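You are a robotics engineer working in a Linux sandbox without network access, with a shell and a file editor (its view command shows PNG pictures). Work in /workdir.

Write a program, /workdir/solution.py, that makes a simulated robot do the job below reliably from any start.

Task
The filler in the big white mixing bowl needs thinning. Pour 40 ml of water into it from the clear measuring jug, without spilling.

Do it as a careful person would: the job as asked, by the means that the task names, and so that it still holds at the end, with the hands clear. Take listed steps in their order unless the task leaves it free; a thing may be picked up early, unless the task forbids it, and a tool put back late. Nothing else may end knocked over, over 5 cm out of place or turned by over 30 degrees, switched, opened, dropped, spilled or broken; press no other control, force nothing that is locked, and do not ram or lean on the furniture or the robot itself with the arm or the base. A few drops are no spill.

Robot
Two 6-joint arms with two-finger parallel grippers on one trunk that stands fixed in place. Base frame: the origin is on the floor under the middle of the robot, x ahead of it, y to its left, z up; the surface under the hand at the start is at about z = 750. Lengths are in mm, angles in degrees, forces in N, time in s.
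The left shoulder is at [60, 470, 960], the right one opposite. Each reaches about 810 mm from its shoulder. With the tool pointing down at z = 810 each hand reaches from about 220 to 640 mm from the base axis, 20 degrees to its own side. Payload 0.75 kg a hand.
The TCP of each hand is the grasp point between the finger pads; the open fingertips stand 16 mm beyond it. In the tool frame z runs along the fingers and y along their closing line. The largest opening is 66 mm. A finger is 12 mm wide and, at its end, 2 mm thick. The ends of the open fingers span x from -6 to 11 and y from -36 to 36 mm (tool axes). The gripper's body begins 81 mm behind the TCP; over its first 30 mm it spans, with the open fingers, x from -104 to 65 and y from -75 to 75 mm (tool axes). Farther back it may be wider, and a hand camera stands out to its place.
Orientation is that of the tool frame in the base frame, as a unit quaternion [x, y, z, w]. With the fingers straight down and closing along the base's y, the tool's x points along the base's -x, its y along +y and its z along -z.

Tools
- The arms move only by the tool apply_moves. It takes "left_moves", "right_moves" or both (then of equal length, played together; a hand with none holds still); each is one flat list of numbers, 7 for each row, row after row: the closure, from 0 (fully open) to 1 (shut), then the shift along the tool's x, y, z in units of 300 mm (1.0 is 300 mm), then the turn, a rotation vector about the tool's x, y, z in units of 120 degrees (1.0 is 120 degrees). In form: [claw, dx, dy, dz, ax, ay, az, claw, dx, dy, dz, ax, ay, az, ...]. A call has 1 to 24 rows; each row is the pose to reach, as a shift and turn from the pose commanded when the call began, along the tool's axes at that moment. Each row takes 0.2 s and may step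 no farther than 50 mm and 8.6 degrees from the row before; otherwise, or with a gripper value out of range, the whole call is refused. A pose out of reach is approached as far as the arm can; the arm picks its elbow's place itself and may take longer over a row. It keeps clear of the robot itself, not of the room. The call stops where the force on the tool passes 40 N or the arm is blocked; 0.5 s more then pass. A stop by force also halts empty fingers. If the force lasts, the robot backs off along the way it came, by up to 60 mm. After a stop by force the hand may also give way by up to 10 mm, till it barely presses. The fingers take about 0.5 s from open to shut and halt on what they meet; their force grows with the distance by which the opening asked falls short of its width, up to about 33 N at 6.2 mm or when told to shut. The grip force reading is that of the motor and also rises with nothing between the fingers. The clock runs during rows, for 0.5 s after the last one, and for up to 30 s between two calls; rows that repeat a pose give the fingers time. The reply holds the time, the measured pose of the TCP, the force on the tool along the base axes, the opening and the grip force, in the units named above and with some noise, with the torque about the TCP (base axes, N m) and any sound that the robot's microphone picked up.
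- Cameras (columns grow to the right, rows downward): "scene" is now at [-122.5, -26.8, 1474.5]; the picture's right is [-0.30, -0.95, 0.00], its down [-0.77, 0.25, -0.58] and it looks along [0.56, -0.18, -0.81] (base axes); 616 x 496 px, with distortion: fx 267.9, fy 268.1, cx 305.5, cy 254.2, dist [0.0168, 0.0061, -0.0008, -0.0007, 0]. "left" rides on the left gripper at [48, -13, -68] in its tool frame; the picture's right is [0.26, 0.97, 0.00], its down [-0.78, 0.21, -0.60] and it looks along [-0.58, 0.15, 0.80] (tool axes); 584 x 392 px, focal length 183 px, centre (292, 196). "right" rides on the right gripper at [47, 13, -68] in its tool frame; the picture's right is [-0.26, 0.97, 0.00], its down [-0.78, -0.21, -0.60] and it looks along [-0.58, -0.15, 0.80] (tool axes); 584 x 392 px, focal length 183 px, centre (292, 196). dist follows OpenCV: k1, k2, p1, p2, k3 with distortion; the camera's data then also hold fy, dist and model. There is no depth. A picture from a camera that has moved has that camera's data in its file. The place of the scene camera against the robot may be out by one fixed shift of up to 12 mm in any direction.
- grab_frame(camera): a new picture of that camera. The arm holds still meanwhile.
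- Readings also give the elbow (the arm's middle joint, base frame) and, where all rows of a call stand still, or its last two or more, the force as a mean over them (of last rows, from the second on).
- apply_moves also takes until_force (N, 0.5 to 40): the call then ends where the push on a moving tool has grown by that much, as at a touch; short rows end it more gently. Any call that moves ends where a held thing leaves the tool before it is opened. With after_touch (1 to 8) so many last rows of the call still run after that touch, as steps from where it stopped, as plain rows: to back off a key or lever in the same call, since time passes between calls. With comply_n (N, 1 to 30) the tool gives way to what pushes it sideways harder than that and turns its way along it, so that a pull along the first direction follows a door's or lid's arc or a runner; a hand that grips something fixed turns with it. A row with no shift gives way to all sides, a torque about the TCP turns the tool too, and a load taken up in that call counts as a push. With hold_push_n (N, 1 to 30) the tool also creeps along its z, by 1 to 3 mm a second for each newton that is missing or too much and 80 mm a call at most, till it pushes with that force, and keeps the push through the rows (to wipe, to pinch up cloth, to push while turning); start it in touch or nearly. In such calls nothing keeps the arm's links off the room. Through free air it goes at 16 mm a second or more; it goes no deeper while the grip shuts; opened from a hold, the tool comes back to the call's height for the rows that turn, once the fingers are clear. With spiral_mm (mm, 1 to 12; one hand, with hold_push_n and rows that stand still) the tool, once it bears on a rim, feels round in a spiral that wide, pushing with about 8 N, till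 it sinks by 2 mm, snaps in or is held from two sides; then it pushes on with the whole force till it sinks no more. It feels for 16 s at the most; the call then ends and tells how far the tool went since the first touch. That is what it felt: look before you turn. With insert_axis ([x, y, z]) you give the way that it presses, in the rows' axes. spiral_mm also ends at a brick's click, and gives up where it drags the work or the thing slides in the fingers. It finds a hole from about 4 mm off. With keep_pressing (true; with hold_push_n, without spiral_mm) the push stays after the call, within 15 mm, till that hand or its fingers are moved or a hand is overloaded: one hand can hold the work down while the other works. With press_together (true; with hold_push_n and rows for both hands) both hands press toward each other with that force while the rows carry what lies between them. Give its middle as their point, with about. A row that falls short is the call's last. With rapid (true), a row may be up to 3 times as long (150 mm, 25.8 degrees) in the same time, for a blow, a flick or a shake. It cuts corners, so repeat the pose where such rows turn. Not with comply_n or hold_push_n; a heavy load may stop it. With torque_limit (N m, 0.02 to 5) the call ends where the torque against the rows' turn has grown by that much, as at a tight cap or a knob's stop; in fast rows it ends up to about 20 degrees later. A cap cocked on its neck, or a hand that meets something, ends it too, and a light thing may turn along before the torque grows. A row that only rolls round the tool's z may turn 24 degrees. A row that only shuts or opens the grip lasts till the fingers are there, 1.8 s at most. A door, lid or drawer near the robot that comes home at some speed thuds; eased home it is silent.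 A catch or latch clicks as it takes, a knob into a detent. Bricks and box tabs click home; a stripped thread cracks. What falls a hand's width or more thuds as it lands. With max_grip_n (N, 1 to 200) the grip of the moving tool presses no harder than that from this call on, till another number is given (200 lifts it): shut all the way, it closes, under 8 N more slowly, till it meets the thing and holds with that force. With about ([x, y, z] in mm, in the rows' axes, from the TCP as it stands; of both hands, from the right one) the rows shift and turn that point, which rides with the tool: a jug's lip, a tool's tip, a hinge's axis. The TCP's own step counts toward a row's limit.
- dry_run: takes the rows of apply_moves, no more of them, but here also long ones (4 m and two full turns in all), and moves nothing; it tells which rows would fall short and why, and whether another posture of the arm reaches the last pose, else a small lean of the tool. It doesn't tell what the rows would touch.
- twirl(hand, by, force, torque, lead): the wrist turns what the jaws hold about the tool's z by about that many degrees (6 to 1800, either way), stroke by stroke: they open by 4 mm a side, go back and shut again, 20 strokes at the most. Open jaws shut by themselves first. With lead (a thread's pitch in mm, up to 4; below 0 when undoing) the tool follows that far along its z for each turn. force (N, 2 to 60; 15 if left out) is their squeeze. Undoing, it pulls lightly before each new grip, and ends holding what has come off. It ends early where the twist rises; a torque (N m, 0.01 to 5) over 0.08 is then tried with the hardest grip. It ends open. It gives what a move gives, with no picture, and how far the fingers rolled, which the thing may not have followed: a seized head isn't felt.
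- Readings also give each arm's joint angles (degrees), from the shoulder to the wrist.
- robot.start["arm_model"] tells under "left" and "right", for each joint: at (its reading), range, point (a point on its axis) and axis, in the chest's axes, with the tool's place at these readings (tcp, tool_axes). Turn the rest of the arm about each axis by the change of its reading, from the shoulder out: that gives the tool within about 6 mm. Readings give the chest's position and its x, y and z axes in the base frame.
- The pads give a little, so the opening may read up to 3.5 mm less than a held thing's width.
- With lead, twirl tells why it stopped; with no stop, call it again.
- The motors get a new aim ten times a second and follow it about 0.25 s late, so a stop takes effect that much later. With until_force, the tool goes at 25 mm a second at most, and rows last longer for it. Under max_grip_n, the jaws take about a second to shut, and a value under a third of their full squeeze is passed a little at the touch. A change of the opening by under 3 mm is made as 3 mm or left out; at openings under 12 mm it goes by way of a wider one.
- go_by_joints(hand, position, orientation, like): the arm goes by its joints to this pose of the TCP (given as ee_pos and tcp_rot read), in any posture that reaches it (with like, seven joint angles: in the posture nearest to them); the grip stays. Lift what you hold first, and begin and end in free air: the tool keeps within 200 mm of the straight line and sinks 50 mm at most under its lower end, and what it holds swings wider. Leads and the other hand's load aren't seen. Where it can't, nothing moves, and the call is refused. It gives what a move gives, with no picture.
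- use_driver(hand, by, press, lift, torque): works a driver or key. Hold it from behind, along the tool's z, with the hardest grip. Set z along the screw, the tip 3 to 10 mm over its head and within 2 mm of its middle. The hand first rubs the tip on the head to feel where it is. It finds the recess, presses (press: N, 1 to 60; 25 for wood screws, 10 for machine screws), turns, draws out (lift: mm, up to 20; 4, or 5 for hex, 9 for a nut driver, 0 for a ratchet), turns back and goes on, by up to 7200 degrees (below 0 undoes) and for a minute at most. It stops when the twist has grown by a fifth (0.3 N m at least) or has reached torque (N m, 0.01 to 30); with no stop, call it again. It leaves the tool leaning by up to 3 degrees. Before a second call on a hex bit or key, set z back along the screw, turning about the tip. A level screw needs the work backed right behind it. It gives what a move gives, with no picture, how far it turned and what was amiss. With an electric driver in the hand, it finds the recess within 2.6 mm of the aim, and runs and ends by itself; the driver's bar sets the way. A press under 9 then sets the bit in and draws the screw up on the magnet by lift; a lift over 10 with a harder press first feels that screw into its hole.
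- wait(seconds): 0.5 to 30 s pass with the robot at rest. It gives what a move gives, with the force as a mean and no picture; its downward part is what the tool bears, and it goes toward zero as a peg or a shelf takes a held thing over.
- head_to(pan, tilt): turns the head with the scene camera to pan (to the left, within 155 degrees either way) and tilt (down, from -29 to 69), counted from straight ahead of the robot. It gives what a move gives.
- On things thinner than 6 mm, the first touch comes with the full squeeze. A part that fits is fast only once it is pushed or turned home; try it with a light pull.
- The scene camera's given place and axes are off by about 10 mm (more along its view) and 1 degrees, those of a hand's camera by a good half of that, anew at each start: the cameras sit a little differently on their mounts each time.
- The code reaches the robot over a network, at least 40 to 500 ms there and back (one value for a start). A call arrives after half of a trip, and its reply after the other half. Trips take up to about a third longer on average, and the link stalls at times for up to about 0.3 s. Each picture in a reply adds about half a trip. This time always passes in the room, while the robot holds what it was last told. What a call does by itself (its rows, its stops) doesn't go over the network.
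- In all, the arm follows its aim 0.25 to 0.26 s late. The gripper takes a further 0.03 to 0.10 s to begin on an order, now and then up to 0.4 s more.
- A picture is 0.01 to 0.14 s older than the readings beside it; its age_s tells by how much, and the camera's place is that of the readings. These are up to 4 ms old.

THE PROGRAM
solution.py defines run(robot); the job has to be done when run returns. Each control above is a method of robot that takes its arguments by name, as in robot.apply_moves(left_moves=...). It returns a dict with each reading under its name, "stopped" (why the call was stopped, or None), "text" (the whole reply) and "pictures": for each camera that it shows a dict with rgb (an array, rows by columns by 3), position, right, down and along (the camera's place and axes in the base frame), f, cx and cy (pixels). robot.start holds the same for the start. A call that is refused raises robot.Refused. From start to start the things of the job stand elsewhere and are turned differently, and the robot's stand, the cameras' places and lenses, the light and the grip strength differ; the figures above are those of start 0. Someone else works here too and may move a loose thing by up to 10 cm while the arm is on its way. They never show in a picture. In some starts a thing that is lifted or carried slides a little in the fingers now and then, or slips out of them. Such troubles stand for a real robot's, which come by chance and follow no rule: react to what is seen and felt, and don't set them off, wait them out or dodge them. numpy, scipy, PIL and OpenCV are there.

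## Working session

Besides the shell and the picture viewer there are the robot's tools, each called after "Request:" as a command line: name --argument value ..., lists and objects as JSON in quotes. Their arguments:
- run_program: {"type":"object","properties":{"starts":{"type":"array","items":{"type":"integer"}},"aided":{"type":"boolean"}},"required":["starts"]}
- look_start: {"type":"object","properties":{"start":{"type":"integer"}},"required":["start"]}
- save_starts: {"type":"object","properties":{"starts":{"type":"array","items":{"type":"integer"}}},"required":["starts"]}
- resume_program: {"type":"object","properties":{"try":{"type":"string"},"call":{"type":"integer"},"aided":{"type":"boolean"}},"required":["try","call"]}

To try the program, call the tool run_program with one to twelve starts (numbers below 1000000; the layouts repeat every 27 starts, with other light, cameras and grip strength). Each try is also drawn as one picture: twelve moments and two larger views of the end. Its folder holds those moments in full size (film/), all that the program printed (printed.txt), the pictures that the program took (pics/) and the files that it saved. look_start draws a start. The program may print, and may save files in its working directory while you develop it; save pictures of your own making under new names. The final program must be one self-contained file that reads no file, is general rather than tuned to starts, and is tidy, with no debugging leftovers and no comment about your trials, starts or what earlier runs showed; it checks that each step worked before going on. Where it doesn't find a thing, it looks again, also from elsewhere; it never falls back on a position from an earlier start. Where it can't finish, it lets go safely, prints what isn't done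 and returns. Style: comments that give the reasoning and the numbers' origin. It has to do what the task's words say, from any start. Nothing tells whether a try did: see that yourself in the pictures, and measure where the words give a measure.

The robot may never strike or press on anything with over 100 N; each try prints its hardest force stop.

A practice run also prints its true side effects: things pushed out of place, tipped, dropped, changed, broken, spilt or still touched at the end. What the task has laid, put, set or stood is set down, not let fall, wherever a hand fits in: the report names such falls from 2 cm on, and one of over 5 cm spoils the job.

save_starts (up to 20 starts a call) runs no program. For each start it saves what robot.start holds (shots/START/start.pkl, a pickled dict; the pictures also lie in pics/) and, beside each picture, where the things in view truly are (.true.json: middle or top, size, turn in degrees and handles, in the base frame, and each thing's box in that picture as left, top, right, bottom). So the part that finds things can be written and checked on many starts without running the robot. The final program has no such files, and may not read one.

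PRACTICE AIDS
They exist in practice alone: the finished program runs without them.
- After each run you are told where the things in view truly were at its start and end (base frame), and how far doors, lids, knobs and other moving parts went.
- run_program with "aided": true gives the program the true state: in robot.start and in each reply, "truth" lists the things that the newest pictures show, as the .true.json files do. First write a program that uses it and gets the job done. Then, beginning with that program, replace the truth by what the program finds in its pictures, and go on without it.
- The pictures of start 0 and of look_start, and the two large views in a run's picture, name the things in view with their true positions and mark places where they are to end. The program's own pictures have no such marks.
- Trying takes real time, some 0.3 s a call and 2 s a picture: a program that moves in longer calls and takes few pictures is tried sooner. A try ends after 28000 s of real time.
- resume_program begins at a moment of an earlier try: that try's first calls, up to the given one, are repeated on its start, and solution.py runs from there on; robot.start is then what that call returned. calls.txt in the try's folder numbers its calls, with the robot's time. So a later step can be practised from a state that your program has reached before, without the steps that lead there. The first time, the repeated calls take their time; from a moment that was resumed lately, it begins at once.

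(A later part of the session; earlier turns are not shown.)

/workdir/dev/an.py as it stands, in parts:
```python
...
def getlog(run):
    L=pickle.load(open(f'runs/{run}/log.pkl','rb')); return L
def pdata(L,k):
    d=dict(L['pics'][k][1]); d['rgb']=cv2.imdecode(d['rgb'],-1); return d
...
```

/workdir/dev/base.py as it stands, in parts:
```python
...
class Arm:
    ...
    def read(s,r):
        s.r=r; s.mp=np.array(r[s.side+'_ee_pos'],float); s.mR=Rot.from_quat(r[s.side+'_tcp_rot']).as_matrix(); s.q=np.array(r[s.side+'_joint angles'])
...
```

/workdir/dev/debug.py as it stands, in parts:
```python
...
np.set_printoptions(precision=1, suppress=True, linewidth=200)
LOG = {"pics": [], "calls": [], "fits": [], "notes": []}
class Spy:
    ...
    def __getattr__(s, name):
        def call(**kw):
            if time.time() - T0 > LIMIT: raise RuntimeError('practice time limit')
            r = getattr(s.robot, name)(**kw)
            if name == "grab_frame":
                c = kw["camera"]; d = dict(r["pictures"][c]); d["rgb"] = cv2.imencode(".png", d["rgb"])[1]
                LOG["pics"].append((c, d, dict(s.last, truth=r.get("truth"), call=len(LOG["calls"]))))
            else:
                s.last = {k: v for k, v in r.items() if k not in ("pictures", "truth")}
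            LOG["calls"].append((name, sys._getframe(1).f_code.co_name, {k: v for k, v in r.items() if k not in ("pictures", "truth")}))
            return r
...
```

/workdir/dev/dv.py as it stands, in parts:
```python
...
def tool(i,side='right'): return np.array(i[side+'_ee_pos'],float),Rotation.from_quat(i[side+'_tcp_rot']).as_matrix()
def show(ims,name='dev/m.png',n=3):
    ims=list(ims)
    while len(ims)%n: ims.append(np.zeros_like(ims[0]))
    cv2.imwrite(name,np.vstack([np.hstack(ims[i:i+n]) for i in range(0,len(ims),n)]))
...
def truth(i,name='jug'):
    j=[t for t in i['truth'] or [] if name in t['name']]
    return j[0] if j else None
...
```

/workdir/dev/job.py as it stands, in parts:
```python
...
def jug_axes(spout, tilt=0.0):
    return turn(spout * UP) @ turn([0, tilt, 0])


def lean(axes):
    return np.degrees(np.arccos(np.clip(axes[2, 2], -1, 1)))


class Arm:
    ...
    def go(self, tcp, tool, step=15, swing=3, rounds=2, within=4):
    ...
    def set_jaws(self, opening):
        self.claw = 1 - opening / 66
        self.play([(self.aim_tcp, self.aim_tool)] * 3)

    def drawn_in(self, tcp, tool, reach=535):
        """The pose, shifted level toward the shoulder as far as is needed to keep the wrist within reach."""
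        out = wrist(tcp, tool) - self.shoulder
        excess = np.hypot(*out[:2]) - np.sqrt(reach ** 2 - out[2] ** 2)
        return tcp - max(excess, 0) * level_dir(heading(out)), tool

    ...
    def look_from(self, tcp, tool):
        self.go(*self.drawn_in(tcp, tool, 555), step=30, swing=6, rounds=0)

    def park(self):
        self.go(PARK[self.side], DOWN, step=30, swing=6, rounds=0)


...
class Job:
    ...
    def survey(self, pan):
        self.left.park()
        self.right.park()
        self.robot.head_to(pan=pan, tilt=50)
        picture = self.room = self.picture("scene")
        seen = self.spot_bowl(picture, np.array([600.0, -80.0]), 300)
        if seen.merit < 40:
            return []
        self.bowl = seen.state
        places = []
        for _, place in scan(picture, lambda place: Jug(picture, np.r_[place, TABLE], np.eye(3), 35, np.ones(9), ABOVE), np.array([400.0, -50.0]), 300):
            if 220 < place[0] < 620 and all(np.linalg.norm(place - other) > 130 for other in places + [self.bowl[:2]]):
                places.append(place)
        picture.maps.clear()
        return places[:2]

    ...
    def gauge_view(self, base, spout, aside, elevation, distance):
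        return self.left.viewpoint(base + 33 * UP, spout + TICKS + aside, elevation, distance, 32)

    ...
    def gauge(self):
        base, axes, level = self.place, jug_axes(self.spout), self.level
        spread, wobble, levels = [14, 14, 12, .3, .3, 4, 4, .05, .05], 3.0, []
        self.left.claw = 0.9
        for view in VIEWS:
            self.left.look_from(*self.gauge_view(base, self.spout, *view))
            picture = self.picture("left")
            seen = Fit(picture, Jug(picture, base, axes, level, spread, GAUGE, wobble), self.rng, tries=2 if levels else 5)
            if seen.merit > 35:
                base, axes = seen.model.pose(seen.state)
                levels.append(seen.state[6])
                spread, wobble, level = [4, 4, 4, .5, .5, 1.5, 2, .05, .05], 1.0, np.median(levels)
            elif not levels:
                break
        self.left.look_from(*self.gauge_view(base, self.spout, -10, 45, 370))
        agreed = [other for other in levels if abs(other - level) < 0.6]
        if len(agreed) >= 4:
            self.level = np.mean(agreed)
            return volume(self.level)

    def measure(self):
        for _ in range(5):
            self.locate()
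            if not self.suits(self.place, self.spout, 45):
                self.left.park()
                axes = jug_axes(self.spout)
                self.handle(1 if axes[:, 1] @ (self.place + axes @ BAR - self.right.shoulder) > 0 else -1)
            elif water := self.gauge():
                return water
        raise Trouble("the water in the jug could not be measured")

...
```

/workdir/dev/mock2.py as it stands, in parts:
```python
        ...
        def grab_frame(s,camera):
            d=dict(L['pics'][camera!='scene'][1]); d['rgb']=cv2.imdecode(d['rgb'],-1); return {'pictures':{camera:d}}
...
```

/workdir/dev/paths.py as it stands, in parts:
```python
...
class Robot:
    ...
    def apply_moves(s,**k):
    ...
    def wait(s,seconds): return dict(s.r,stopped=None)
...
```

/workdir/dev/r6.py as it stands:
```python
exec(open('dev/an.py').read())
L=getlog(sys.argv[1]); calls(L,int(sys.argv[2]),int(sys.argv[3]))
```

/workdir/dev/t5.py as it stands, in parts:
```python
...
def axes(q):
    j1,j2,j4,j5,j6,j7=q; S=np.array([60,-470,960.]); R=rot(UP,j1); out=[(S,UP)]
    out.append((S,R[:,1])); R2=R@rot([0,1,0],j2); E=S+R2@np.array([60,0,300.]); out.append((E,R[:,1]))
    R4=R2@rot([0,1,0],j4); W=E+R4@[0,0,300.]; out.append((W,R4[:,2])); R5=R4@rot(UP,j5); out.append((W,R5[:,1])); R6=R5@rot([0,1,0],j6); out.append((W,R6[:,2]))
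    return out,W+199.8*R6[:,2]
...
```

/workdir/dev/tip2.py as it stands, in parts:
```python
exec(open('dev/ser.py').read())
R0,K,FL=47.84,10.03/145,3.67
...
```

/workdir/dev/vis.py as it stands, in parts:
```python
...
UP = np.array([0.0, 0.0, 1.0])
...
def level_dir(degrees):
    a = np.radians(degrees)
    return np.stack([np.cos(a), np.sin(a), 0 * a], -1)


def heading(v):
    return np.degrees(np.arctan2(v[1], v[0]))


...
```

```bash
cd /workdir; for s in 216 4 134 242 227 303 307 314; do for d in runs/0[123]*_start$s; do echo -n "$d: "; grep -a '^water' $d/printed.txt | tr '\n' ';'; echo; done; done | grep water; python - <<'E'
exec(open('dev/an.py').read())
for run in ('031_start216','031_start4','031_start134'):
    L=getlog(run); print(run,[(f['pic'],f['where'][:4],round(f['state'][6],1)) for f in L['fits'] if f['kind']=='Jug' and f['where'] in('overview','spot_beside')])
E
```

```text
runs/027_start216: water 237.7 at 111;water 204.4 at 305;water 171.1 at 526;
runs/029_start216: water 239.9 at 115;water 214.6 at 238;water 203.8 at 355;water 188.0 at 473;
runs/031_start216: water 239.7 at 95;
runs/029_start4: water 233.8 at 94;water 206.7 at 203;water 197.4 at 304;water 195.1 at 406;
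runs/031_start4: water 228.2 at 87;
runs/029_start134: water 208.6 at 88;water 184.1 at 187;water 176.7 at 283;water 171.5 at 378;
runs/031_start134: water 223.6 at 81;
runs/027_start242: water 250.2 at 100;water 221.1 at 254;water 212.4 at 447;
runs/029_start242: water 250.2 at 109;water 226.4 at 230;water 216.7 at 361;water 208.9 at 474;
runs/031_start242: water 251.5 at 97;
runs/027_start227: water 228.0 at 184;water 199.0 at 366;water 188.3 at 487;
runs/029_start227: water 238.5 at 94;water 215.4 at 201;water 210.4 at 307;water 200.6 at 407;
runs/031_start227: water 238.7 at 84;
runs/029_start303: water 185.6 at 103;water 185.3 at 140;water 184.9 at 174;water 185.5 at 210;
runs/031_start303: water 183.9 at 91;
runs/029_start307: water 201.9 at 102;water 185.6 at 222;water 176.3 at 332;water 168.5 at 451;
runs/031_start307: water 201.3 at 90;
runs/029_start314: water 250.9 at 116;water 223.9 at 255;water 222.7 at 322;water 223.3 at 388;
runs/031_start314: water 251.2 at 102;
031_start216 [(1, 'over', np.float64(37.8)), (1, 'over', np.float64(37.9)), (2, 'spot', np.float64(34.2)), (3, 'spot', np.float64(34.5)), (5, 'over', np.float64(36.3)), (5, 'over', np.float64(35.6)), (12, 'spot', np.float64(36.1)), (12, 'spot', np.float64(34.0)), (12, 'spot', np.float64(34.0)), (13, 'spot', np.float64(32.5)), (26, 'over', np.float64(36.6)), (26, 'over', np.float64(36.0)), (27, 'spot', np.float64(34.6)), (28, 'spot', np.float64(32.2))]
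031_start4 [(1, 'over', np.float64(37.3)), (1, 'over', np.float64(37.6)), (2, 'spot', np.float64(33.1)), (3, 'spot', np.float64(33.0)), (5, 'over', np.float64(30.2)), (6, 'over', np.float64(30.4)), (6, 'over', np.float64(30.5)), (13, 'spot', np.float64(33.2)), (14, 'spot', np.float64(32.0)), (15, 'spot', np.float64(32.3))]
031_start134 [(1, 'over', np.float64(34.8)), (1, 'over', np.float64(34.9)), (2, 'spot', np.float64(34.9)), (3, 'spot', np.float64(34.1)), (5, 'over', np.float64(32.9)), (5, 'over', np.float64(32.7)), (12, 'spot', np.float64(32.6)), (12, 'spot', np.float64(32.6)), (12, 'spot', np.float64(32.7)), (12, 'spot', np.float64(32.7)), (12, 'spot', np.float64(32.7)), (12, 'spot', np.float64(32.6)), (12, 'spot', np.float64(32.7)), (13, 'spot', np.float64(32.4)), (24, 'over', np.float64(35.4)), (25, 'over', np.float64(32.3)), (25, 'over', np.float64(32.4)), (26, 'spot', np.float64(31.1)), (27, 'spot', np.float64(31.2))]
```

```bash
cd /workdir; cp solution.py dev/sol_031.py; printf 'def run(robot):\n    robot.wait(seconds=1)\n' > solution.py; sed -n '18,32p' runs/031_start216/calls.txt | tr '\n' ';'
```

```text
18 38.5 s apply_moves;19 40.5 s apply_moves;20 43.7 s apply_moves;21 47.7 s apply_moves;22 52.2 s apply_moves;23 54.6 s apply_moves;24 56.4 s apply_moves;25 58.6 s apply_moves;26 59.9 s apply_moves;27 60.1 s grab_frame;28 61.8 s apply_moves;29 64.0 s apply_moves;30 66.1 s apply_moves;31 69.1 s apply_moves;32 69.3 s grab_frame;
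```

Request:
resume_program --try "031_start216" --call 30 --aided true

```text
start 216: the program ran to its end; ended at 68 s after 1 calls; force stops 0; side effects: none; picture: runs/032_start216/film.png
truly, at the start (base frame, mm): measuring jug middle [326.0, -51.0, 822.0], turned 95.0 degrees; plastic mixing bowl middle [625.0, -94.0, 790.0], turned -90.0 degrees; tub lid middle [507.0, 133.0, 755.0], turned -90.0 degrees; plastic spoon middle [600.0, 109.0, 758.0], turned -72.0 degrees; plastic drop sheet middle [646.0, 38.0, 752.0], its own corners [[421.0, 388.0, 764.0], [432.0, -309.0, 756.0], [857.0, -302.0, 751.0], [809.0, 383.0, 757.0]], 100% lying open
truly, at the end (base frame, mm): measuring jug middle [324.0, -67.0, 822.0], turned -133.0 degrees; plastic mixing bowl middle [625.0, -94.0, 790.0], turned -90.0 degrees; tub lid middle [507.0, 133.0, 755.0], turned -90.0 degrees; wooden tray middle [525.0, 625.0, 781.0], turned -90.0 degrees
```

Request:
resume_program --try "031_start216" --call 86 --aided true

```text
start 216: the program ran to its end; ended at 170 s after 1 calls; force stops 0; side effects: water jug is still touched; picture: runs/033_start216/film.png
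truly, at the start (base frame, mm): measuring jug middle [326.0, -51.0, 822.0], turned 95.0 degrees; plastic mixing bowl middle [625.0, -94.0, 790.0], turned -90.0 degrees; tub lid middle [507.0, 133.0, 755.0], turned -90.0 degrees; plastic spoon middle [600.0, 109.0, 758.0], turned -72.0 degrees; plastic drop sheet middle [646.0, 38.0, 752.0], its own corners [[421.0, 388.0, 764.0], [432.0, -309.0, 756.0], [857.0, -302.0, 751.0], [809.0, 383.0, 757.0]], 100% lying open
truly, at the end (base frame, mm): measuring jug middle [317.0, -59.0, 825.0], turned -133.0 degrees; plastic mixing bowl middle [625.0, -94.0, 790.0], turned -90.0 degrees; tub lid middle [507.0, 133.0, 755.0], turned -90.0 degrees; plastic spoon middle [600.0, 109.0, 758.0], turned -72.0 degrees; plastic drop sheet middle [646.0, 38.0, 752.0], its own corners [[421.0, 388.0, 764.0], [432.0, -309.0, 756.0], [857.0, -302.0, 751.0], [809.0, 383.0, 757.0]], 100% lying open
```

```bash
cd /workdir; cat > solution.py <<'E'
def run(robot):
    def tell(r):
        j=[t for t in robot.grab_frame(camera="right")["truth"] if "jug" in t["name"]]
        print(r["time"], r["right_gripper_width"], r["right_wrist_force"], j and (j[0]["centre"], j[0].get("tilt")))
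    r = robot.apply_moves(right_moves=[1 - 30 / 66, 0, 0, 0, 0, 0, 0] * 3); tell(r)
    r = robot.wait(seconds=1); tell(r)
E
```

```text
(no output)
```

Request:
resume_program --try "031_start216" --call 86 --aided true

```text
start 216: the program ran to its end; ended at 172 s after 4 calls; force stops 0; side effects: none; picture: runs/034_start216/film.png
truly, at the start (base frame, mm): measuring jug middle [326.0, -51.0, 822.0], turned 95.0 degrees; plastic mixing bowl middle [625.0, -94.0, 790.0], turned -90.0 degrees; tub lid middle [507.0, 133.0, 755.0], turned -90.0 degrees; plastic spoon middle [600.0, 109.0, 758.0], turned -72.0 degrees; plastic drop sheet middle [646.0, 38.0, 752.0], its own corners [[421.0, 388.0, 764.0], [432.0, -309.0, 756.0], [857.0, -302.0, 751.0], [809.0, 383.0, 757.0]], 100% lying open
truly, at the end (base frame, mm): measuring jug middle [320.0, -57.0, 822.0], turned -135.0 degrees; plastic mixing bowl middle [625.0, -94.0, 790.0], turned -90.0 degrees; tub lid middle [507.0, 133.0, 755.0], turned -90.0 degrees; plastic spoon middle [600.0, 109.0, 758.0], turned -72.0 degrees; plastic drop sheet middle [646.0, 38.0, 752.0], its own corners [[421.0, 388.0, 764.0], [432.0, -309.0, 756.0], [857.0, -302.0, 751.0], [809.0, 383.0, 757.0]], 100% lying open
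169.8 30.5 [7.3, 4.6, -5.4] ([320.0, -57.0, 822.0], 0)
171.9 30.5 [5.3, 4.3, -5.0] ([320.0, -57.0, 822.0], 0)
```

```bash
cd /workdir; printf 'def run(robot):\n    robot.wait(seconds=1)\n' > solution.py; python dev/r6.py 031_start216 100 142 | cut -c1-120
```

```text
101 apply 197 [ 268.2 -110.5  840.5] [  32.   46.  103.   75.   90. -149.] [-9. -5.  6.] 29.7 
102 apply 199 [ 263.1 -102.6  839.8] [  34.   46.  103.   77.   89. -150.] [-0. -3.  5.] 29.7 
103 apply 200 [ 262.6 -102.1  839.7] [  34.   46.  103.   77.   89. -150.] [-2. -4.  6.] 3.6 
104 apply 202 [ 261.6 -102.6  850.9] [  34.   45.  104.   77.   90. -146.] [ 11.   8. -16.] 3.6 
105 apply 206 [ 261.9 -102.8  999.2] [  34.   24.  104.   77.   94. -125.] [  1.   2. -14.] 3.6 
106 apply 211 [ 539.5   -5.6 1121.1] [ 39.  25.  76.  96.  17. -83.] [-7. -6.  1.] 3.1 
107 apply 213 [ 533.9   -0.2 1126.1] [ 39.  25.  74.  91.  19. -59.] [-10.  -8.  -6.] 3.1 
108 apply 215 [ 534.7    1.6 1140.2] [ 39.  25.  72.  89.  19. -58.] [-6. -4. -7.] 3.1 
110 apply 217 [ 532.8    2.6 1137.1] [ 39.  25.  74.  97.  19. -65.] [ 9.  7. -1.] 3.1 
112 apply 219 [ 530.9    1.4 1124.5] [ 39.  25.  76. 106.  20. -72.] [3. 4. 1.] 3.1 
114 apply 221 [ 529.6    1.2 1110.3] [ 39.  26.  79. 116.  21. -81.] [1. 1. 2.] 3.1 
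116 apply 223 [ 527.7    2.  1091. ] [ 39.  27.  81. 122.  24. -86.] [0. 3. 3.] 3.1 
118 apply 225 [ 527.1    1.4 1071.8] [ 39.  28.  83. 128.  26. -90.] [2. 1. 3.] 3.1 
120 apply 228 [ 524.8    2.8 1071.7] [ 39.  28.  83. 128.  27. -82.] [-2. -2.  1.] 3.1 
122 apply 231 [ 524.6    3.1 1071.9] [ 39.  28.  83. 128.  27. -79.] [-8. -8.  1.] 3.1 
124 apply 233 [ 523.7    3.9 1072.3] [ 39.  28.  83. 128.  27. -74.] [-6. -3. -0.] 3.1 
126 apply 235 [ 524.2    3.9 1072.9] [ 39.  28.  83. 129.  28. -72.] [-2. -3. -1.] 3.1 
128 apply 237 [ 524.2    3.7 1071. ] [ 39.  28.  83. 128.  27. -77.] [-11. -11.  -3.] 3.1 
130 apply 241 [ 544.    -0.5 1105.1] [ 39.  27.  74.  95.  17. -85.] [  4.   2. -11.] 3.1 
131 apply 246 [ 253.7  -99.4 1012.8] [  34.   18.  109.   80.   89. -129.] [13. 12. -9.] 3.1 
132 apply 249 [ 248.1 -104.3  924.2] [  34.   30.  113.   80.   87. -146.] [1. 0. 2.] 3.1 
133 apply 250 [ 249.5 -104.2  915.2] [  34.   31.  113.   81.   87. -147.] [-9. -5.  1.] 3.1 
134 apply 252 [ 250.1 -104.2  885.3] [  34.   36.  112.   81.   86. -151.] [-11.  -7.   4.] 3.1 
135 apply 255 [ 252.  -103.4  845.7] [  34.   43.  110.   82.   86. -158.] [-2. -1. -1.] 3.1 stopped in row 11 (right ha
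137 apply 257 [ 252.4 -103.7  845.7] [  34.   43.  110.   82.   86. -157.] [-5. -4.  1.] 30.2 
138 apply 259 [ 285.3 -145.6  849.6] [  26.   43.  109.   75.   90. -155.] [-7. -2. -0.] 30.2 
139 apply 261 [ 293.2 -152.7  965.6] [  25.   26.  110.   74.   95. -138.] [ 1.  1. -9.] 30.2 
140 apply 266 [ 293.8 -152.5  967.2] [  24.   26.  109.   74.   95. -138.] [ 3.  2. -7.] 30.2 
141 apply 271 [ 340.6 -400.3 1073.5] [ 11. -14. 103.   4.  90.   7.] [ 1.  0. -9.] 30.2 
142 apply 272 [ 333.2 -420.9 1085.2] [ 10. -14. 101.   0.  95.  10.] [ 2.  2. -9.] 30.2 
```

Request:
resume_program --try "031_start216" --call 130 --aided true

```text
start 216: the program ran to its end; ended at 243 s after 1 calls; force stops 0; side effects: water jug is still touched; picture: runs/035_start216/film.png
truly, at the start (base frame, mm): measuring jug middle [326.0, -51.0, 822.0], turned 95.0 degrees; plastic mixing bowl middle [625.0, -94.0, 790.0], turned -90.0 degrees; tub lid middle [507.0, 133.0, 755.0], turned -90.0 degrees; plastic spoon middle [600.0, 109.0, 758.0], turned -72.0 degrees; plastic drop sheet middle [646.0, 38.0, 752.0], its own corners [[421.0, 388.0, 764.0], [432.0, -309.0, 756.0], [857.0, -302.0, 751.0], [809.0, 383.0, 757.0]], 100% lying open
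truly, at the end (base frame, mm): measuring jug middle [589.0, -48.0, 1058.0], turned 146.0 degrees; plastic mixing bowl middle [625.0, -94.0, 790.0], turned -90.0 degrees; plastic spoon middle [600.0, 109.0, 758.0], turned -72.0 degrees; plastic drop sheet middle [646.0, 38.0, 752.0], its own corners [[421.0, 388.0, 764.0], [432.0, -309.0, 756.0], [857.0, -302.0, 751.0], [809.0, 383.0, 757.0]], 100% lying open; tub lid middle [507.0, 133.0, 755.0], turned -90.0 degrees; filler tub middle [732.0, 87.0, 786.0], turned -76.0 degrees
```

```bash
cd /workdir; sed -n '133,139p' runs/031_start216/calls.txt | tr '\n' ';'; python - <<'E'
exec(open('dev/an.py').read())
for s in (227,4,242,134,216,303,307,314):
    L=getlog(f'031_start{s}')
    for c,p,a in L['notes']:
        if a[0]=='touch':
            j=truth(L['pics'][p-1][2]); nxt=truth(L['pics'][p][2]) if p<len(L['pics']) else None
            print(s,c,round(a[1]),j['centre'],j['yaw'],j['tilt'],j['foot_top_z'],'->',nxt and (nxt['centre'],nxt['yaw']))
E
```

```text
133 250.1 s apply_moves;134 251.9 s apply_moves;135 254.9 s apply_moves;136 255.1 s grab_frame;137 256.8 s apply_moves;138 259.0 s apply_moves;139 261.0 s apply_moves;227 28 11 [376.0, -35.0, 826.0] -142.0 3 [748.0, 903.0] -> ([375.0, -35.0, 822.0], -140.0)
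227 91 4 [379.0, -30.0, 825.0] -138.0 4 [746.0, 904.0] -> ([381.0, -28.0, 822.0], -140.0)
227 140 3 [378.0, -32.0, 825.0] -140.0 4 [746.0, 904.0] -> None
4 25 10 [340.0, -172.0, 829.0] -139.0 10 [744.0, 913.0] -> ([340.0, -170.0, 822.0], -176.0)
242 24 21 [351.0, -94.0, 837.0] -149.0 4 [758.0, 916.0] -> ([343.0, -93.0, 822.0], -155.0)
242 88 2 [325.0, 58.0, 824.0] -134.0 3 [747.0, 901.0] -> ([323.0, 61.0, 822.0], -134.0)
242 114 22 [339.0, 38.0, 838.0] -130.0 44 [728.0, 949.0] -> None
134 24 13 [346.0, -103.0, 831.0] -150.0 11 [747.0, 915.0] -> ([257.0, -125.0, 822.0], -155.0)
134 94 25 [338.0, 40.0, 838.0] -138.0 34 [739.0, 936.0] -> ([318.0, -16.0, 822.0], -155.0)
134 144 7 [338.0, 48.0, 827.0] -135.0 7 [746.0, 909.0] -> None
216 27 20 [319.0, -61.0, 828.0] -133.0 7 [748.0, 908.0] -> ([324.0, -67.0, 822.0], -133.0)
216 87 3 [320.0, -61.0, 827.0] -131.0 7 [743.0, 911.0] -> ([324.0, -59.0, 822.0], -132.0)
216 136 6 [321.0, -64.0, 826.0] -137.0 6 [743.0, 909.0] -> None
303 33 26 [311.0, -162.0, 827.0] -129.0 6 [747.0, 907.0] -> ([316.0, -167.0, 822.0], -129.0)
303 94 3 [315.0, -170.0, 828.0] -129.0 9 [744.0, 912.0] -> ([318.0, -165.0, 822.0], -133.0)
303 142 5 [314.0, -168.0, 826.0] -131.0 5 [745.0, 906.0] -> None
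307 26 26 [340.0, -81.0, 839.0] -136.0 5 [759.0, 920.0] -> ([338.0, -87.0, 822.0], -138.0)
307 88 8 [344.0, -76.0, 827.0] -133.0 6 [745.0, 908.0] -> ([347.0, -72.0, 822.0], -136.0)
307 136 5 [345.0, -80.0, 828.0] -131.0 8 [744.0, 912.0] -> None
314 25 17 [326.0, -27.0, 826.0] -139.0 4 [748.0, 904.0] -> ([326.0, -26.0, 822.0], -140.0)
314 87 -1 [329.0, -25.0, 823.0] -139.0 1 [749.0, 898.0] -> ([330.0, -24.0, 822.0], -139.0)
314 137 -1 [329.0, -28.0, 823.0] -137.0 1 [748.0, 898.0] -> None
```

Request:
resume_program --try "031_start216" --call 136 --aided true

```text
start 216: the program ran to its end; ended at 257 s after 1 calls; force stops 0; side effects: water jug is still touched; picture: runs/036_start216/film.png
truly, at the start (base frame, mm): measuring jug middle [326.0, -51.0, 822.0], turned 95.0 degrees; plastic mixing bowl middle [625.0, -94.0, 790.0], turned -90.0 degrees; tub lid middle [507.0, 133.0, 755.0], turned -90.0 degrees; plastic spoon middle [600.0, 109.0, 758.0], turned -72.0 degrees; plastic drop sheet middle [646.0, 38.0, 752.0], its own corners [[421.0, 388.0, 764.0], [432.0, -309.0, 756.0], [857.0, -302.0, 751.0], [809.0, 383.0, 757.0]], 100% lying open
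truly, at the end (base frame, mm): measuring jug middle [320.0, -67.0, 827.0], turned -133.0 degrees; plastic mixing bowl middle [625.0, -94.0, 790.0], turned -90.0 degrees; tub lid middle [507.0, 133.0, 755.0], turned -90.0 degrees; plastic spoon middle [600.0, 109.0, 758.0], turned -72.0 degrees; plastic drop sheet middle [646.0, 38.0, 752.0], its own corners [[421.0, 388.0, 764.0], [432.0, -309.0, 756.0], [857.0, -302.0, 751.0], [809.0, 383.0, 757.0]], 100% lying open
```

```bash
cd /workdir; cat > solution.py <<'E'
def run(robot):
    def tell(r):
        j=[t for t in robot.grab_frame(camera="right")["truth"] if "jug" in t["name"]]
        print(r["time"], r["right_gripper_width"], r["right_wrist_force"], j and (j[0]["centre"], j[0].get("tilt")), r["text"][-200:] if "sound" in r["text"] else "")
    r = robot.apply_moves(right_moves=[1 - 30 / 66, 0, 0, 0, 0, 0, 0] * 3); tell(r)
    r = robot.wait(seconds=1); tell(r)
E
```

```text
(no output)
```

Request:
resume_program --try "031_start216" --call 136 --aided true

```text
start 216: the program ran to its end; ended at 259 s after 4 calls; force stops 0; side effects: water jug is still touched; picture: runs/037_start216/film.png
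truly, at the start (base frame, mm): measuring jug middle [326.0, -51.0, 822.0], turned 95.0 degrees; plastic mixing bowl middle [625.0, -94.0, 790.0], turned -90.0 degrees; tub lid middle [507.0, 133.0, 755.0], turned -90.0 degrees; plastic spoon middle [600.0, 109.0, 758.0], turned -72.0 degrees; plastic drop sheet middle [646.0, 38.0, 752.0], its own corners [[421.0, 388.0, 764.0], [432.0, -309.0, 756.0], [857.0, -302.0, 751.0], [809.0, 383.0, 757.0]], 100% lying open
truly, at the end (base frame, mm): measuring jug middle [323.0, -62.0, 822.0], turned -136.0 degrees; plastic mixing bowl middle [625.0, -94.0, 790.0], turned -90.0 degrees; tub lid middle [507.0, 133.0, 755.0], turned -90.0 degrees; plastic spoon middle [600.0, 109.0, 758.0], turned -72.0 degrees; plastic drop sheet middle [646.0, 38.0, 752.0], its own corners [[421.0, 388.0, 764.0], [432.0, -309.0, 756.0], [857.0, -302.0, 751.0], [809.0, 383.0, 757.0]], 100% lying open
256.6 30.2 [-0.4, -2.3, -0.1] ([323.0, -62.0, 822.0], 0) 
258.7 30.2 [0.6, -1.5, -0.3] ([323.0, -62.0, 822.0], 0)
```

```bash
cd /workdir; cat dev/vis.py dev/job.py > solution.py; cat >> solution.py <<'E'

def run(robot):
    r = robot.wait(seconds=0.5); robot.start.update({k: v for k, v in r.items() if k != "pictures"})
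    job = Job(robot); arm = job.right
    def tell():
        j=[t for t in robot.grab_frame(camera="right")["truth"] if "jug" in t["name"]]
        print(arm.time, arm.tcp, arm.opening, j and (j[0]["centre"], j[0].get("tilt"), j[0]["yaw"]))
    tell(); arm.set_jaws(30); tell()
    away = -level_dir(heading(arm.tool[:, 2]))
    arm.go(arm.tcp + 55 * away + 5 * UP, arm.tool, step=10, rounds=0); tell()
    arm.go(*arm.drawn_in(arm.tcp + 10 * away + 125 * UP, arm.tool), step=25, rounds=0); tell()
E
```

```text
(no output)
```

Request:
resume_program --try "031_start216" --call 136 --aided true

```text
start 216: the program ran to its end; ended at 264 s after 8 calls; force stops 0; side effects: none; picture: runs/038_start216/film.png
truly, at the start (base frame, mm): measuring jug middle [326.0, -51.0, 822.0], turned 95.0 degrees; plastic mixing bowl middle [625.0, -94.0, 790.0], turned -90.0 degrees; tub lid middle [507.0, 133.0, 755.0], turned -90.0 degrees; plastic spoon middle [600.0, 109.0, 758.0], turned -72.0 degrees; plastic drop sheet middle [646.0, 38.0, 752.0], its own corners [[421.0, 388.0, 764.0], [432.0, -309.0, 756.0], [857.0, -302.0, 751.0], [809.0, 383.0, 757.0]], 100% lying open
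truly, at the end (base frame, mm): measuring jug middle [323.0, -63.0, 822.0], turned -136.0 degrees; plastic mixing bowl middle [625.0, -94.0, 790.0], turned -90.0 degrees; tub lid middle [507.0, 133.0, 755.0], turned -90.0 degrees; plastic spoon middle [600.0, 109.0, 758.0], turned -72.0 degrees
256.2 [ 249.6 -104.8  845.2] 2.2 ([319.0, -67.0, 827.0], 6, -133.0)
258.2 [ 249.7 -105.1  845.3] 30.2 ([323.0, -62.0, 822.0], 0, -136.0)
260.7 [ 283.3 -146.7  849.9] 30.2 ([323.0, -63.0, 822.0], 0, -136.0)
263.1 [ 291.6 -153.8  967.2] 30.2 ([323.0, -63.0, 822.0], 0, -136.0)
```

```bash
cd /workdir; python - <<'E'
s=open('dev/debug.py').read()
s=s.replace("            r = getattr(s.robot, name)(**kw)\n","            t0 = time.time(); r = getattr(s.robot, name)(**kw); LOG['real'].append(time.time() - t0)\n").replace('"notes": []}','"notes": [], "real": []}')
open('dev/debug.py','w').write(s)
s=open('dev/job.py').read()
s=s.replace("        self.left.look_from(*self.gauge_view(base, self.spout, -10, 45, 370))\n","        self.left.look_from(*self.gauge_view(base, self.spout, -10, 45, 330))\n        self.left.park()\n")
s=s.replace("                self.left.park()\n                axes = jug_axes(self.spout)\n","                axes = jug_axes(self.spout)\n")
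open('dev/job.py','w').write(s)
E
cat dev/dv.py; python - <<'E'
exec(open('dev/an.py').read())
L=getlog('031_start227'); ims=[]
for run,ks in (('031_start227',(15,19,22,24)),('031_start314',(14,18,21,23)),('031_start303',(16,20,23,25))):
    L=getlog(run)
    for k in ks:
        im=cv2.cvtColor(pdata(L,k)['rgb'],cv2.COLOR_RGB2BGR)[:300,:340]
        ims.append(cv2.putText(cv2.resize(im,None,fx=1.4,fy=1.4,interpolation=cv2.INTER_CUBIC),f"{run[-3:]}:{k} t{truth(L['pics'][k][2])['tilt']}",(5,20),0,.6,(0,255,255),2))
show(ims,n=4)
E
```

```text
import pickle,sys,time,json,glob
exec(open('dev/vis.py').read())
np.set_printoptions(precision=2, suppress=True, linewidth=170)
from scipy.optimize import least_squares
def load(run): return {t:(p,r) for t,p,r in pickle.load(open(f'runs/{run}/log.pkl','rb'))}
S6=[f'006_start{s}' for s in (1,2,4,7,11,14,15,18,21,23,25,26)]
def tool(i,side='right'): return np.array(i[side+'_ee_pos'],float),Rotation.from_quat(i[side+'_tcp_rot']).as_matrix()
def show(ims,name='dev/m.png',n=3):
    ims=list(ims)
    while len(ims)%n: ims.append(np.zeros_like(ims[0]))
    cv2.imwrite(name,np.vstack([np.hstack(ims[i:i+n]) for i in range(0,len(ims),n)]))
COL={'bright':(0,0,255),'finger':(0,255,255),'dark':(0,255,255),'line':(0,255,0),'blue':(255,0,255),'tint':(0,128,255),'red':(255,255,0)}
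def draw(pic,model,state,size=480,box=None,flip=True,enh=False,text='',dots=True):
    o=model.outline(pic,state); uv,n=normals(pic,model,state,o); H,W=pic.rgb.shape[:2]
    if box is None:
        a=uv[(uv[:,0]>0)&(uv[:,0]<W)&(uv[:,1]>0)&(uv[:,1]<H)]
        if len(a)<2: a=np.array([[0,0],[W,H]])
        c=(a.min(0)+a.max(0))/2; h=(a.max(0)-a.min(0)).max()/2+8
    else: c=np.array(box[:2]); h=box[2]
    s=size/(2*h)*(-1 if flip else 1); M=np.array([[s,0,size/2-s*c[0]],[0,s,size/2-s*c[1]]])
    im=cv2.warpAffine(cv2.cvtColor(pic.rgb,cv2.COLOR_RGB2BGR),M,(size,size),flags=cv2.INTER_CUBIC)
    if enh: im=np.clip(128+2.5*(im.astype(np.float32)-cv2.GaussianBlur(im,(0,0),25)),0,255).astype(np.uint8)
    for q,cue in zip(uv@M[:,:2].T+M[:,2],o.cues):
        if dots and np.abs(q).max()<5000: cv2.circle(im,(int(q[0]*16),int(q[1]*16)),20,COL[cue],-1,cv2.LINE_AA,4)
    cv2.putText(im,text,(4,16),0,0.55,(0,0,255),2)
    return im
def truth(i,name='jug'):
    j=[t for t in i['truth'] or [] if name in t['name']]
    return j[0] if j else None
def jaxes(spout,tilt=0): return turn(UP*spout)@turn([0,tilt,0])
def jtruth(i):
    j=truth(i); R=jaxes(j['yaw']+180); return np.array(j['centre'])-R@[-11.5,0,72.5],R
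def mount(p,i,rng):
    pic=Picture(p); m=Fingers(pic,*tool(i),i['right_gripper_width'])
    return refine(pic,m,search(pic,m,m.expected,m.prior,rng,blurs=(8,8,6,6,4,4,3,3,2,2,1.3,1.3)),(3,2,1,1))[0]
```

View /workdir/dev/m.png

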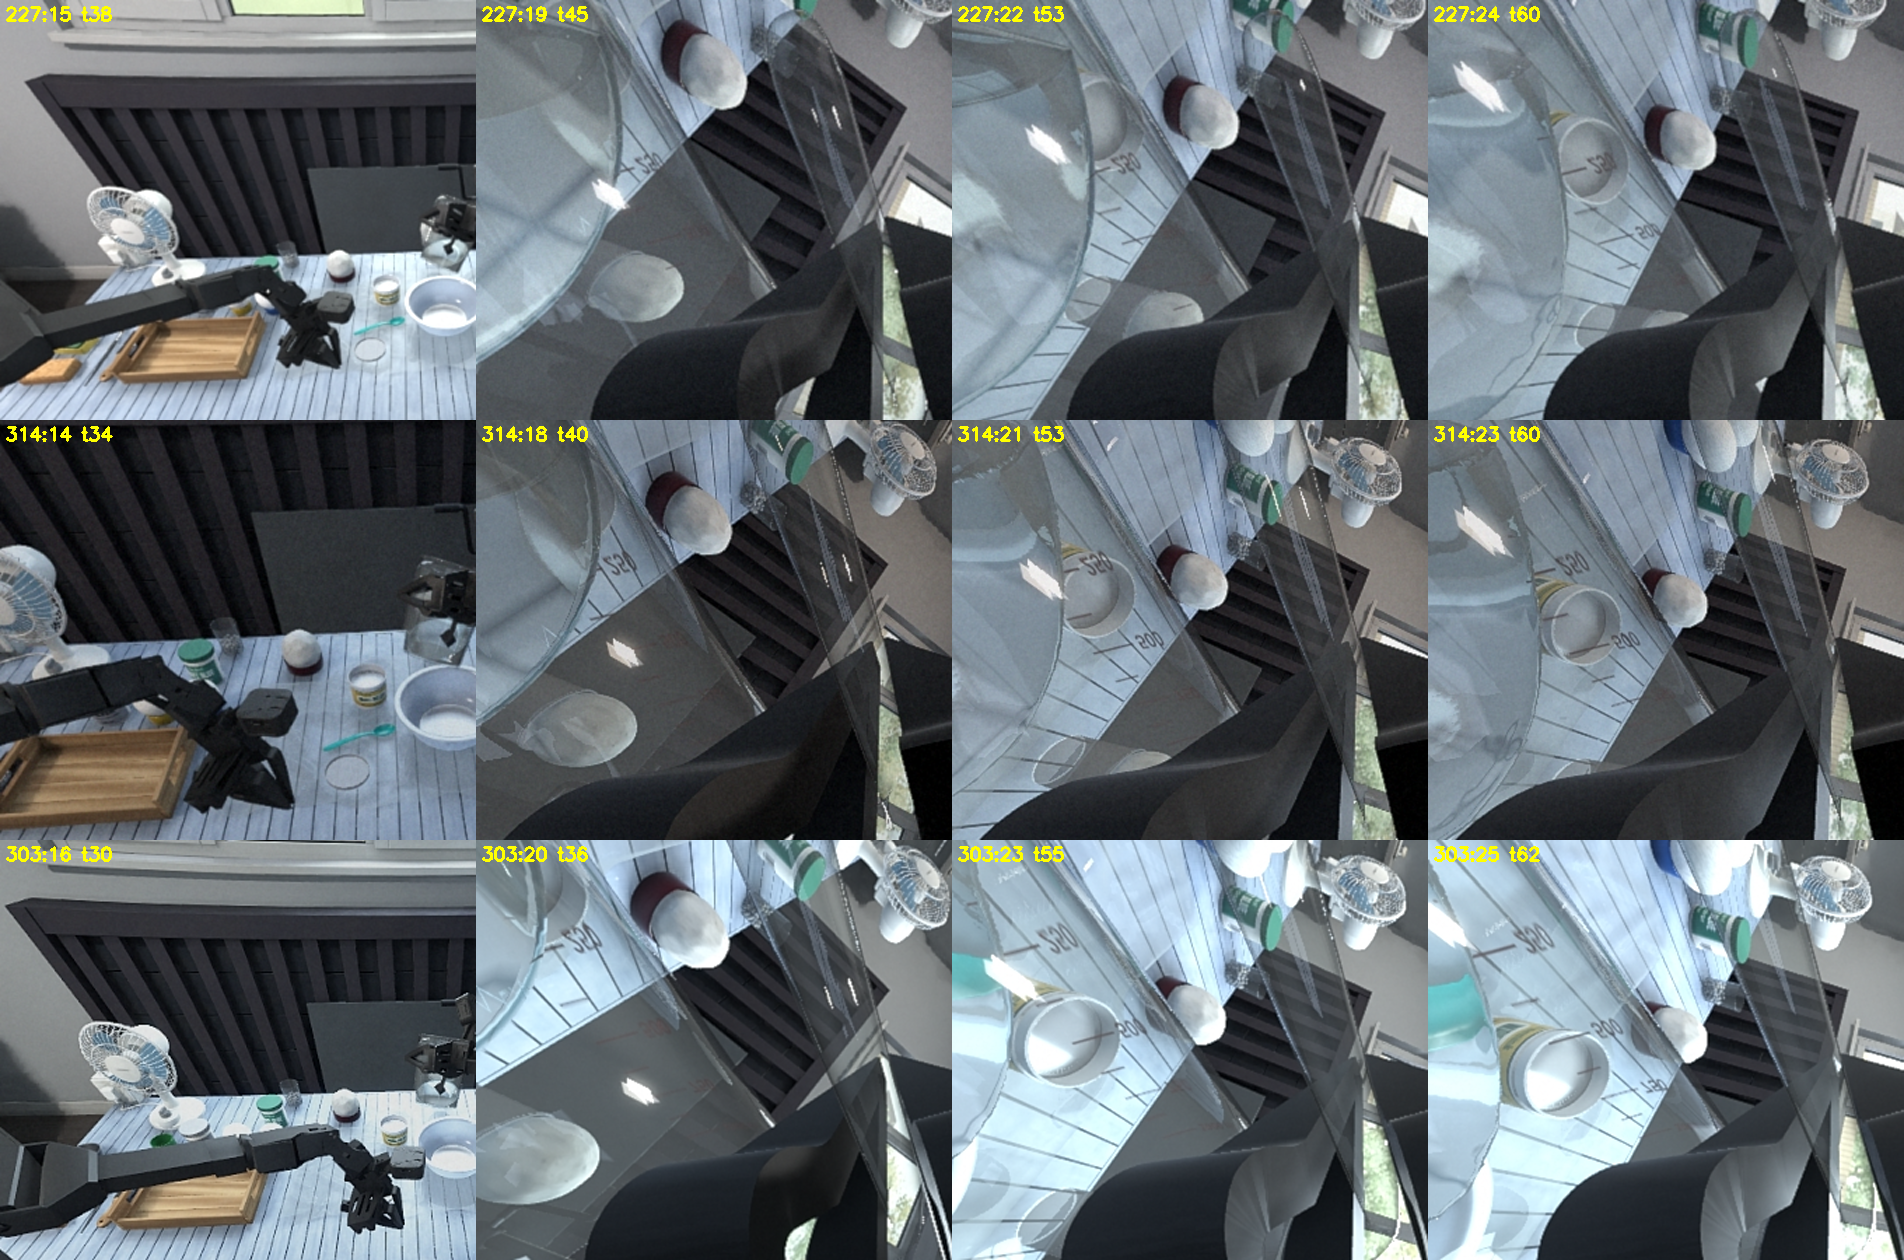

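```bash
cd /workdir; python - <<'E'
exec(open('dev/an.py').read())
ims=[]
for run,ks in (('031_start227',(16,21,24)),('031_start307',(15,20,24)),('031_start216',(15,20,23)),('031_start134',(29,34,37))):
    L=getlog(run)
    for k in ks:
        d=pdata(L,k); im=cv2.cvtColor(d['rgb'],cv2.COLOR_RGB2BGR)[:,:400]
        ims.append(cv2.putText(cv2.resize(im,None,fx=1.15,fy=1.15,interpolation=cv2.INTER_CUBIC),f"{run[-3:]}:{k} t{truth(L['pics'][k][2])['tilt']} f{d['f']:.0f}",(5,20),0,.6,(0,255,255),2))
show([ims[i] for i in (0,3,6,9,1,4,7,10,2,5,8,11)],n=4)
E
```

```text
Traceback (most recent call last):
  File "<stdin>", line 8, in <module>
  File "<string>", line 11, in show
ValueError: all the input array dimensions except for the concatenation axis must match exactly, but along dimension 0, the array at index 0 has size 451 and the array at index 1 has size 570
```

View /workdir/dev/m.png

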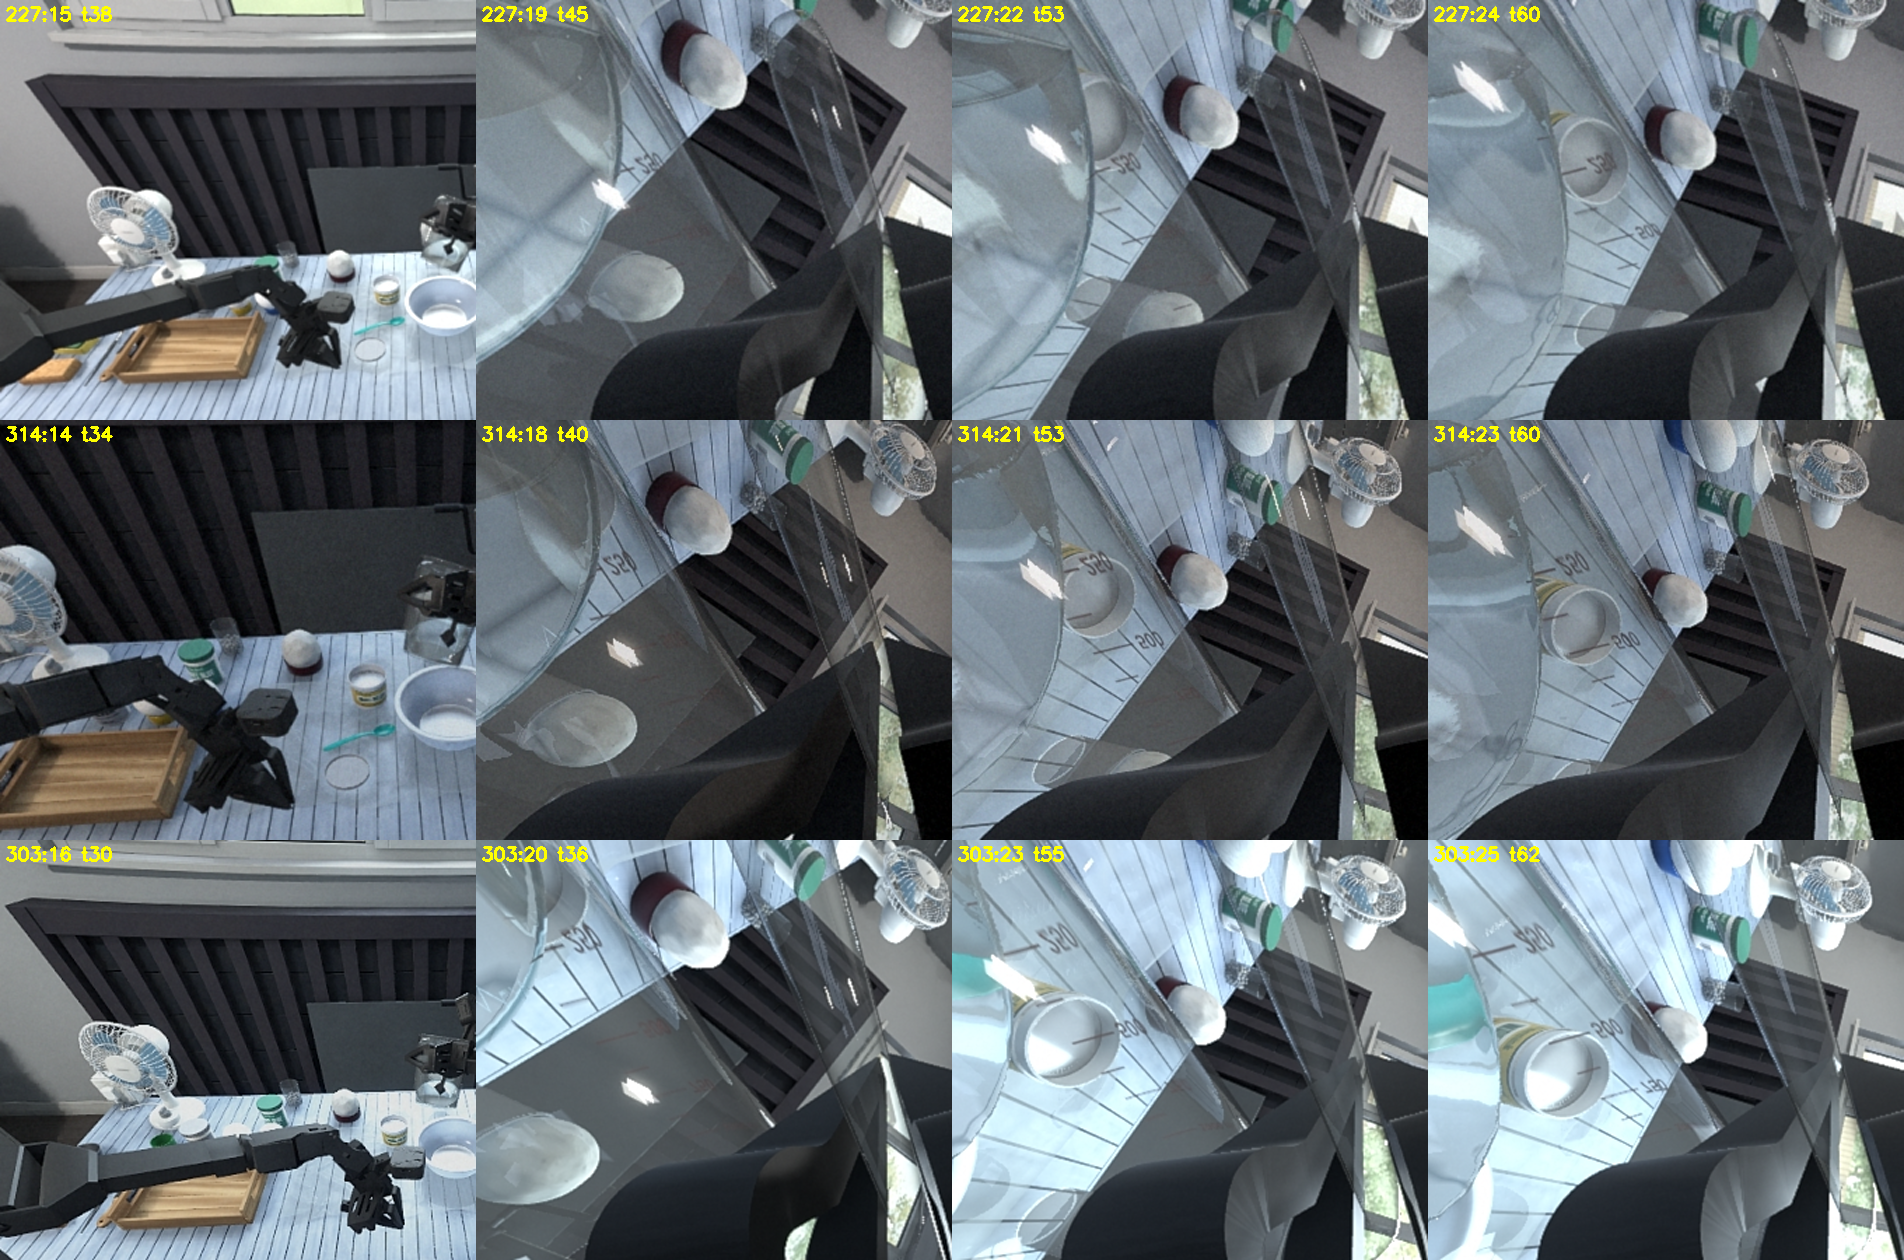

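```bash
cd /workdir; cat > dev/ser.py <<'E'
exec(open('dev/an.py').read())
def series(runs):
    out=[]
    for run in runs:
        L=getlog(run); mount=[f for f in L['fits'] if f['kind']=='Fingers'][0]['state']
        for c,p,a in L['notes']:
            if a[0]!='dip': continue
            g=[b for cc,pp,b in L['notes'] if b[0]=='grip' and pp<=p][-1]
            V=[b[1] for cc,pp,b in L['notes'] if b[0]=='level' and pp<=p and b[1]][-1]
            nxt=[b[1] for cc,pp,b in L['notes'] if b[0]=='level' and pp>p and b[1]]
            fr=[]
            for k in [f[0] for f in a[4]]:
                i=L['pics'][k][2]; P,R=tool(i); axes=R@g[4].T; base=P-axes@g[3]
                fr.append(dict(k=k,data=pdata(L,k),base=base,axes=axes,tcp=P,tool=R,true=truth(i)['tilt'] if truth(i) else np.nan,read=lean(axes),info=i,opening=i['right_gripper_width']))
            out.append(dict(name=f'{run[:3]}_{run[9:]}:{fr[0]["k"]}',frames=fr,mount=mount,V=V,got=V-nxt[0] if nxt else None,peak=a[2],grip=(g[3],g[4]),kind=g[6] if len(g)>6 else None))
    return out
F31=[f'031_start{s}' for s in (227,242,134,216,303,307,314)]
E
python - <<'E'
exec(open('dev/ser.py').read())
S=series(F31); ims=[]
print([(s['name'],len(s['frames']),round(s['frames'][0]['data']['f'])) for s in S])
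for j in (0,5,8):
  for n in (0,4,5,9):
    s=S[n]; f=s['frames'][j]; d=f['data']; im=cv2.cvtColor(d['rgb'],cv2.COLOR_RGB2BGR)[:,:400]
    ims.append(cv2.putText(cv2.resize(im,None,fx=1.15,fy=1.15,interpolation=cv2.INTER_CUBIC),f"{s['name']} t{f['true']} f{d['f']:.0f}",(5,20),0,.6,(0,255,255),2))
show(ims,n=4)
E
```

```text
[('031_227:16', 9, 183), ('031_227:31', 9, 183), ('031_242:16', 9, 183), ('031_134:15', 7, 183), ('031_134:29', 9, 183), ('031_216:15', 9, 183), ('031_216:30', 9, 183), ('031_303:17', 9, 183), ('031_303:32', 9, 183), ('031_307:16', 9, 183), ('031_307:31', 9, 183), ('031_314:15', 9, 183), ('031_314:30', 9, 183)]
```

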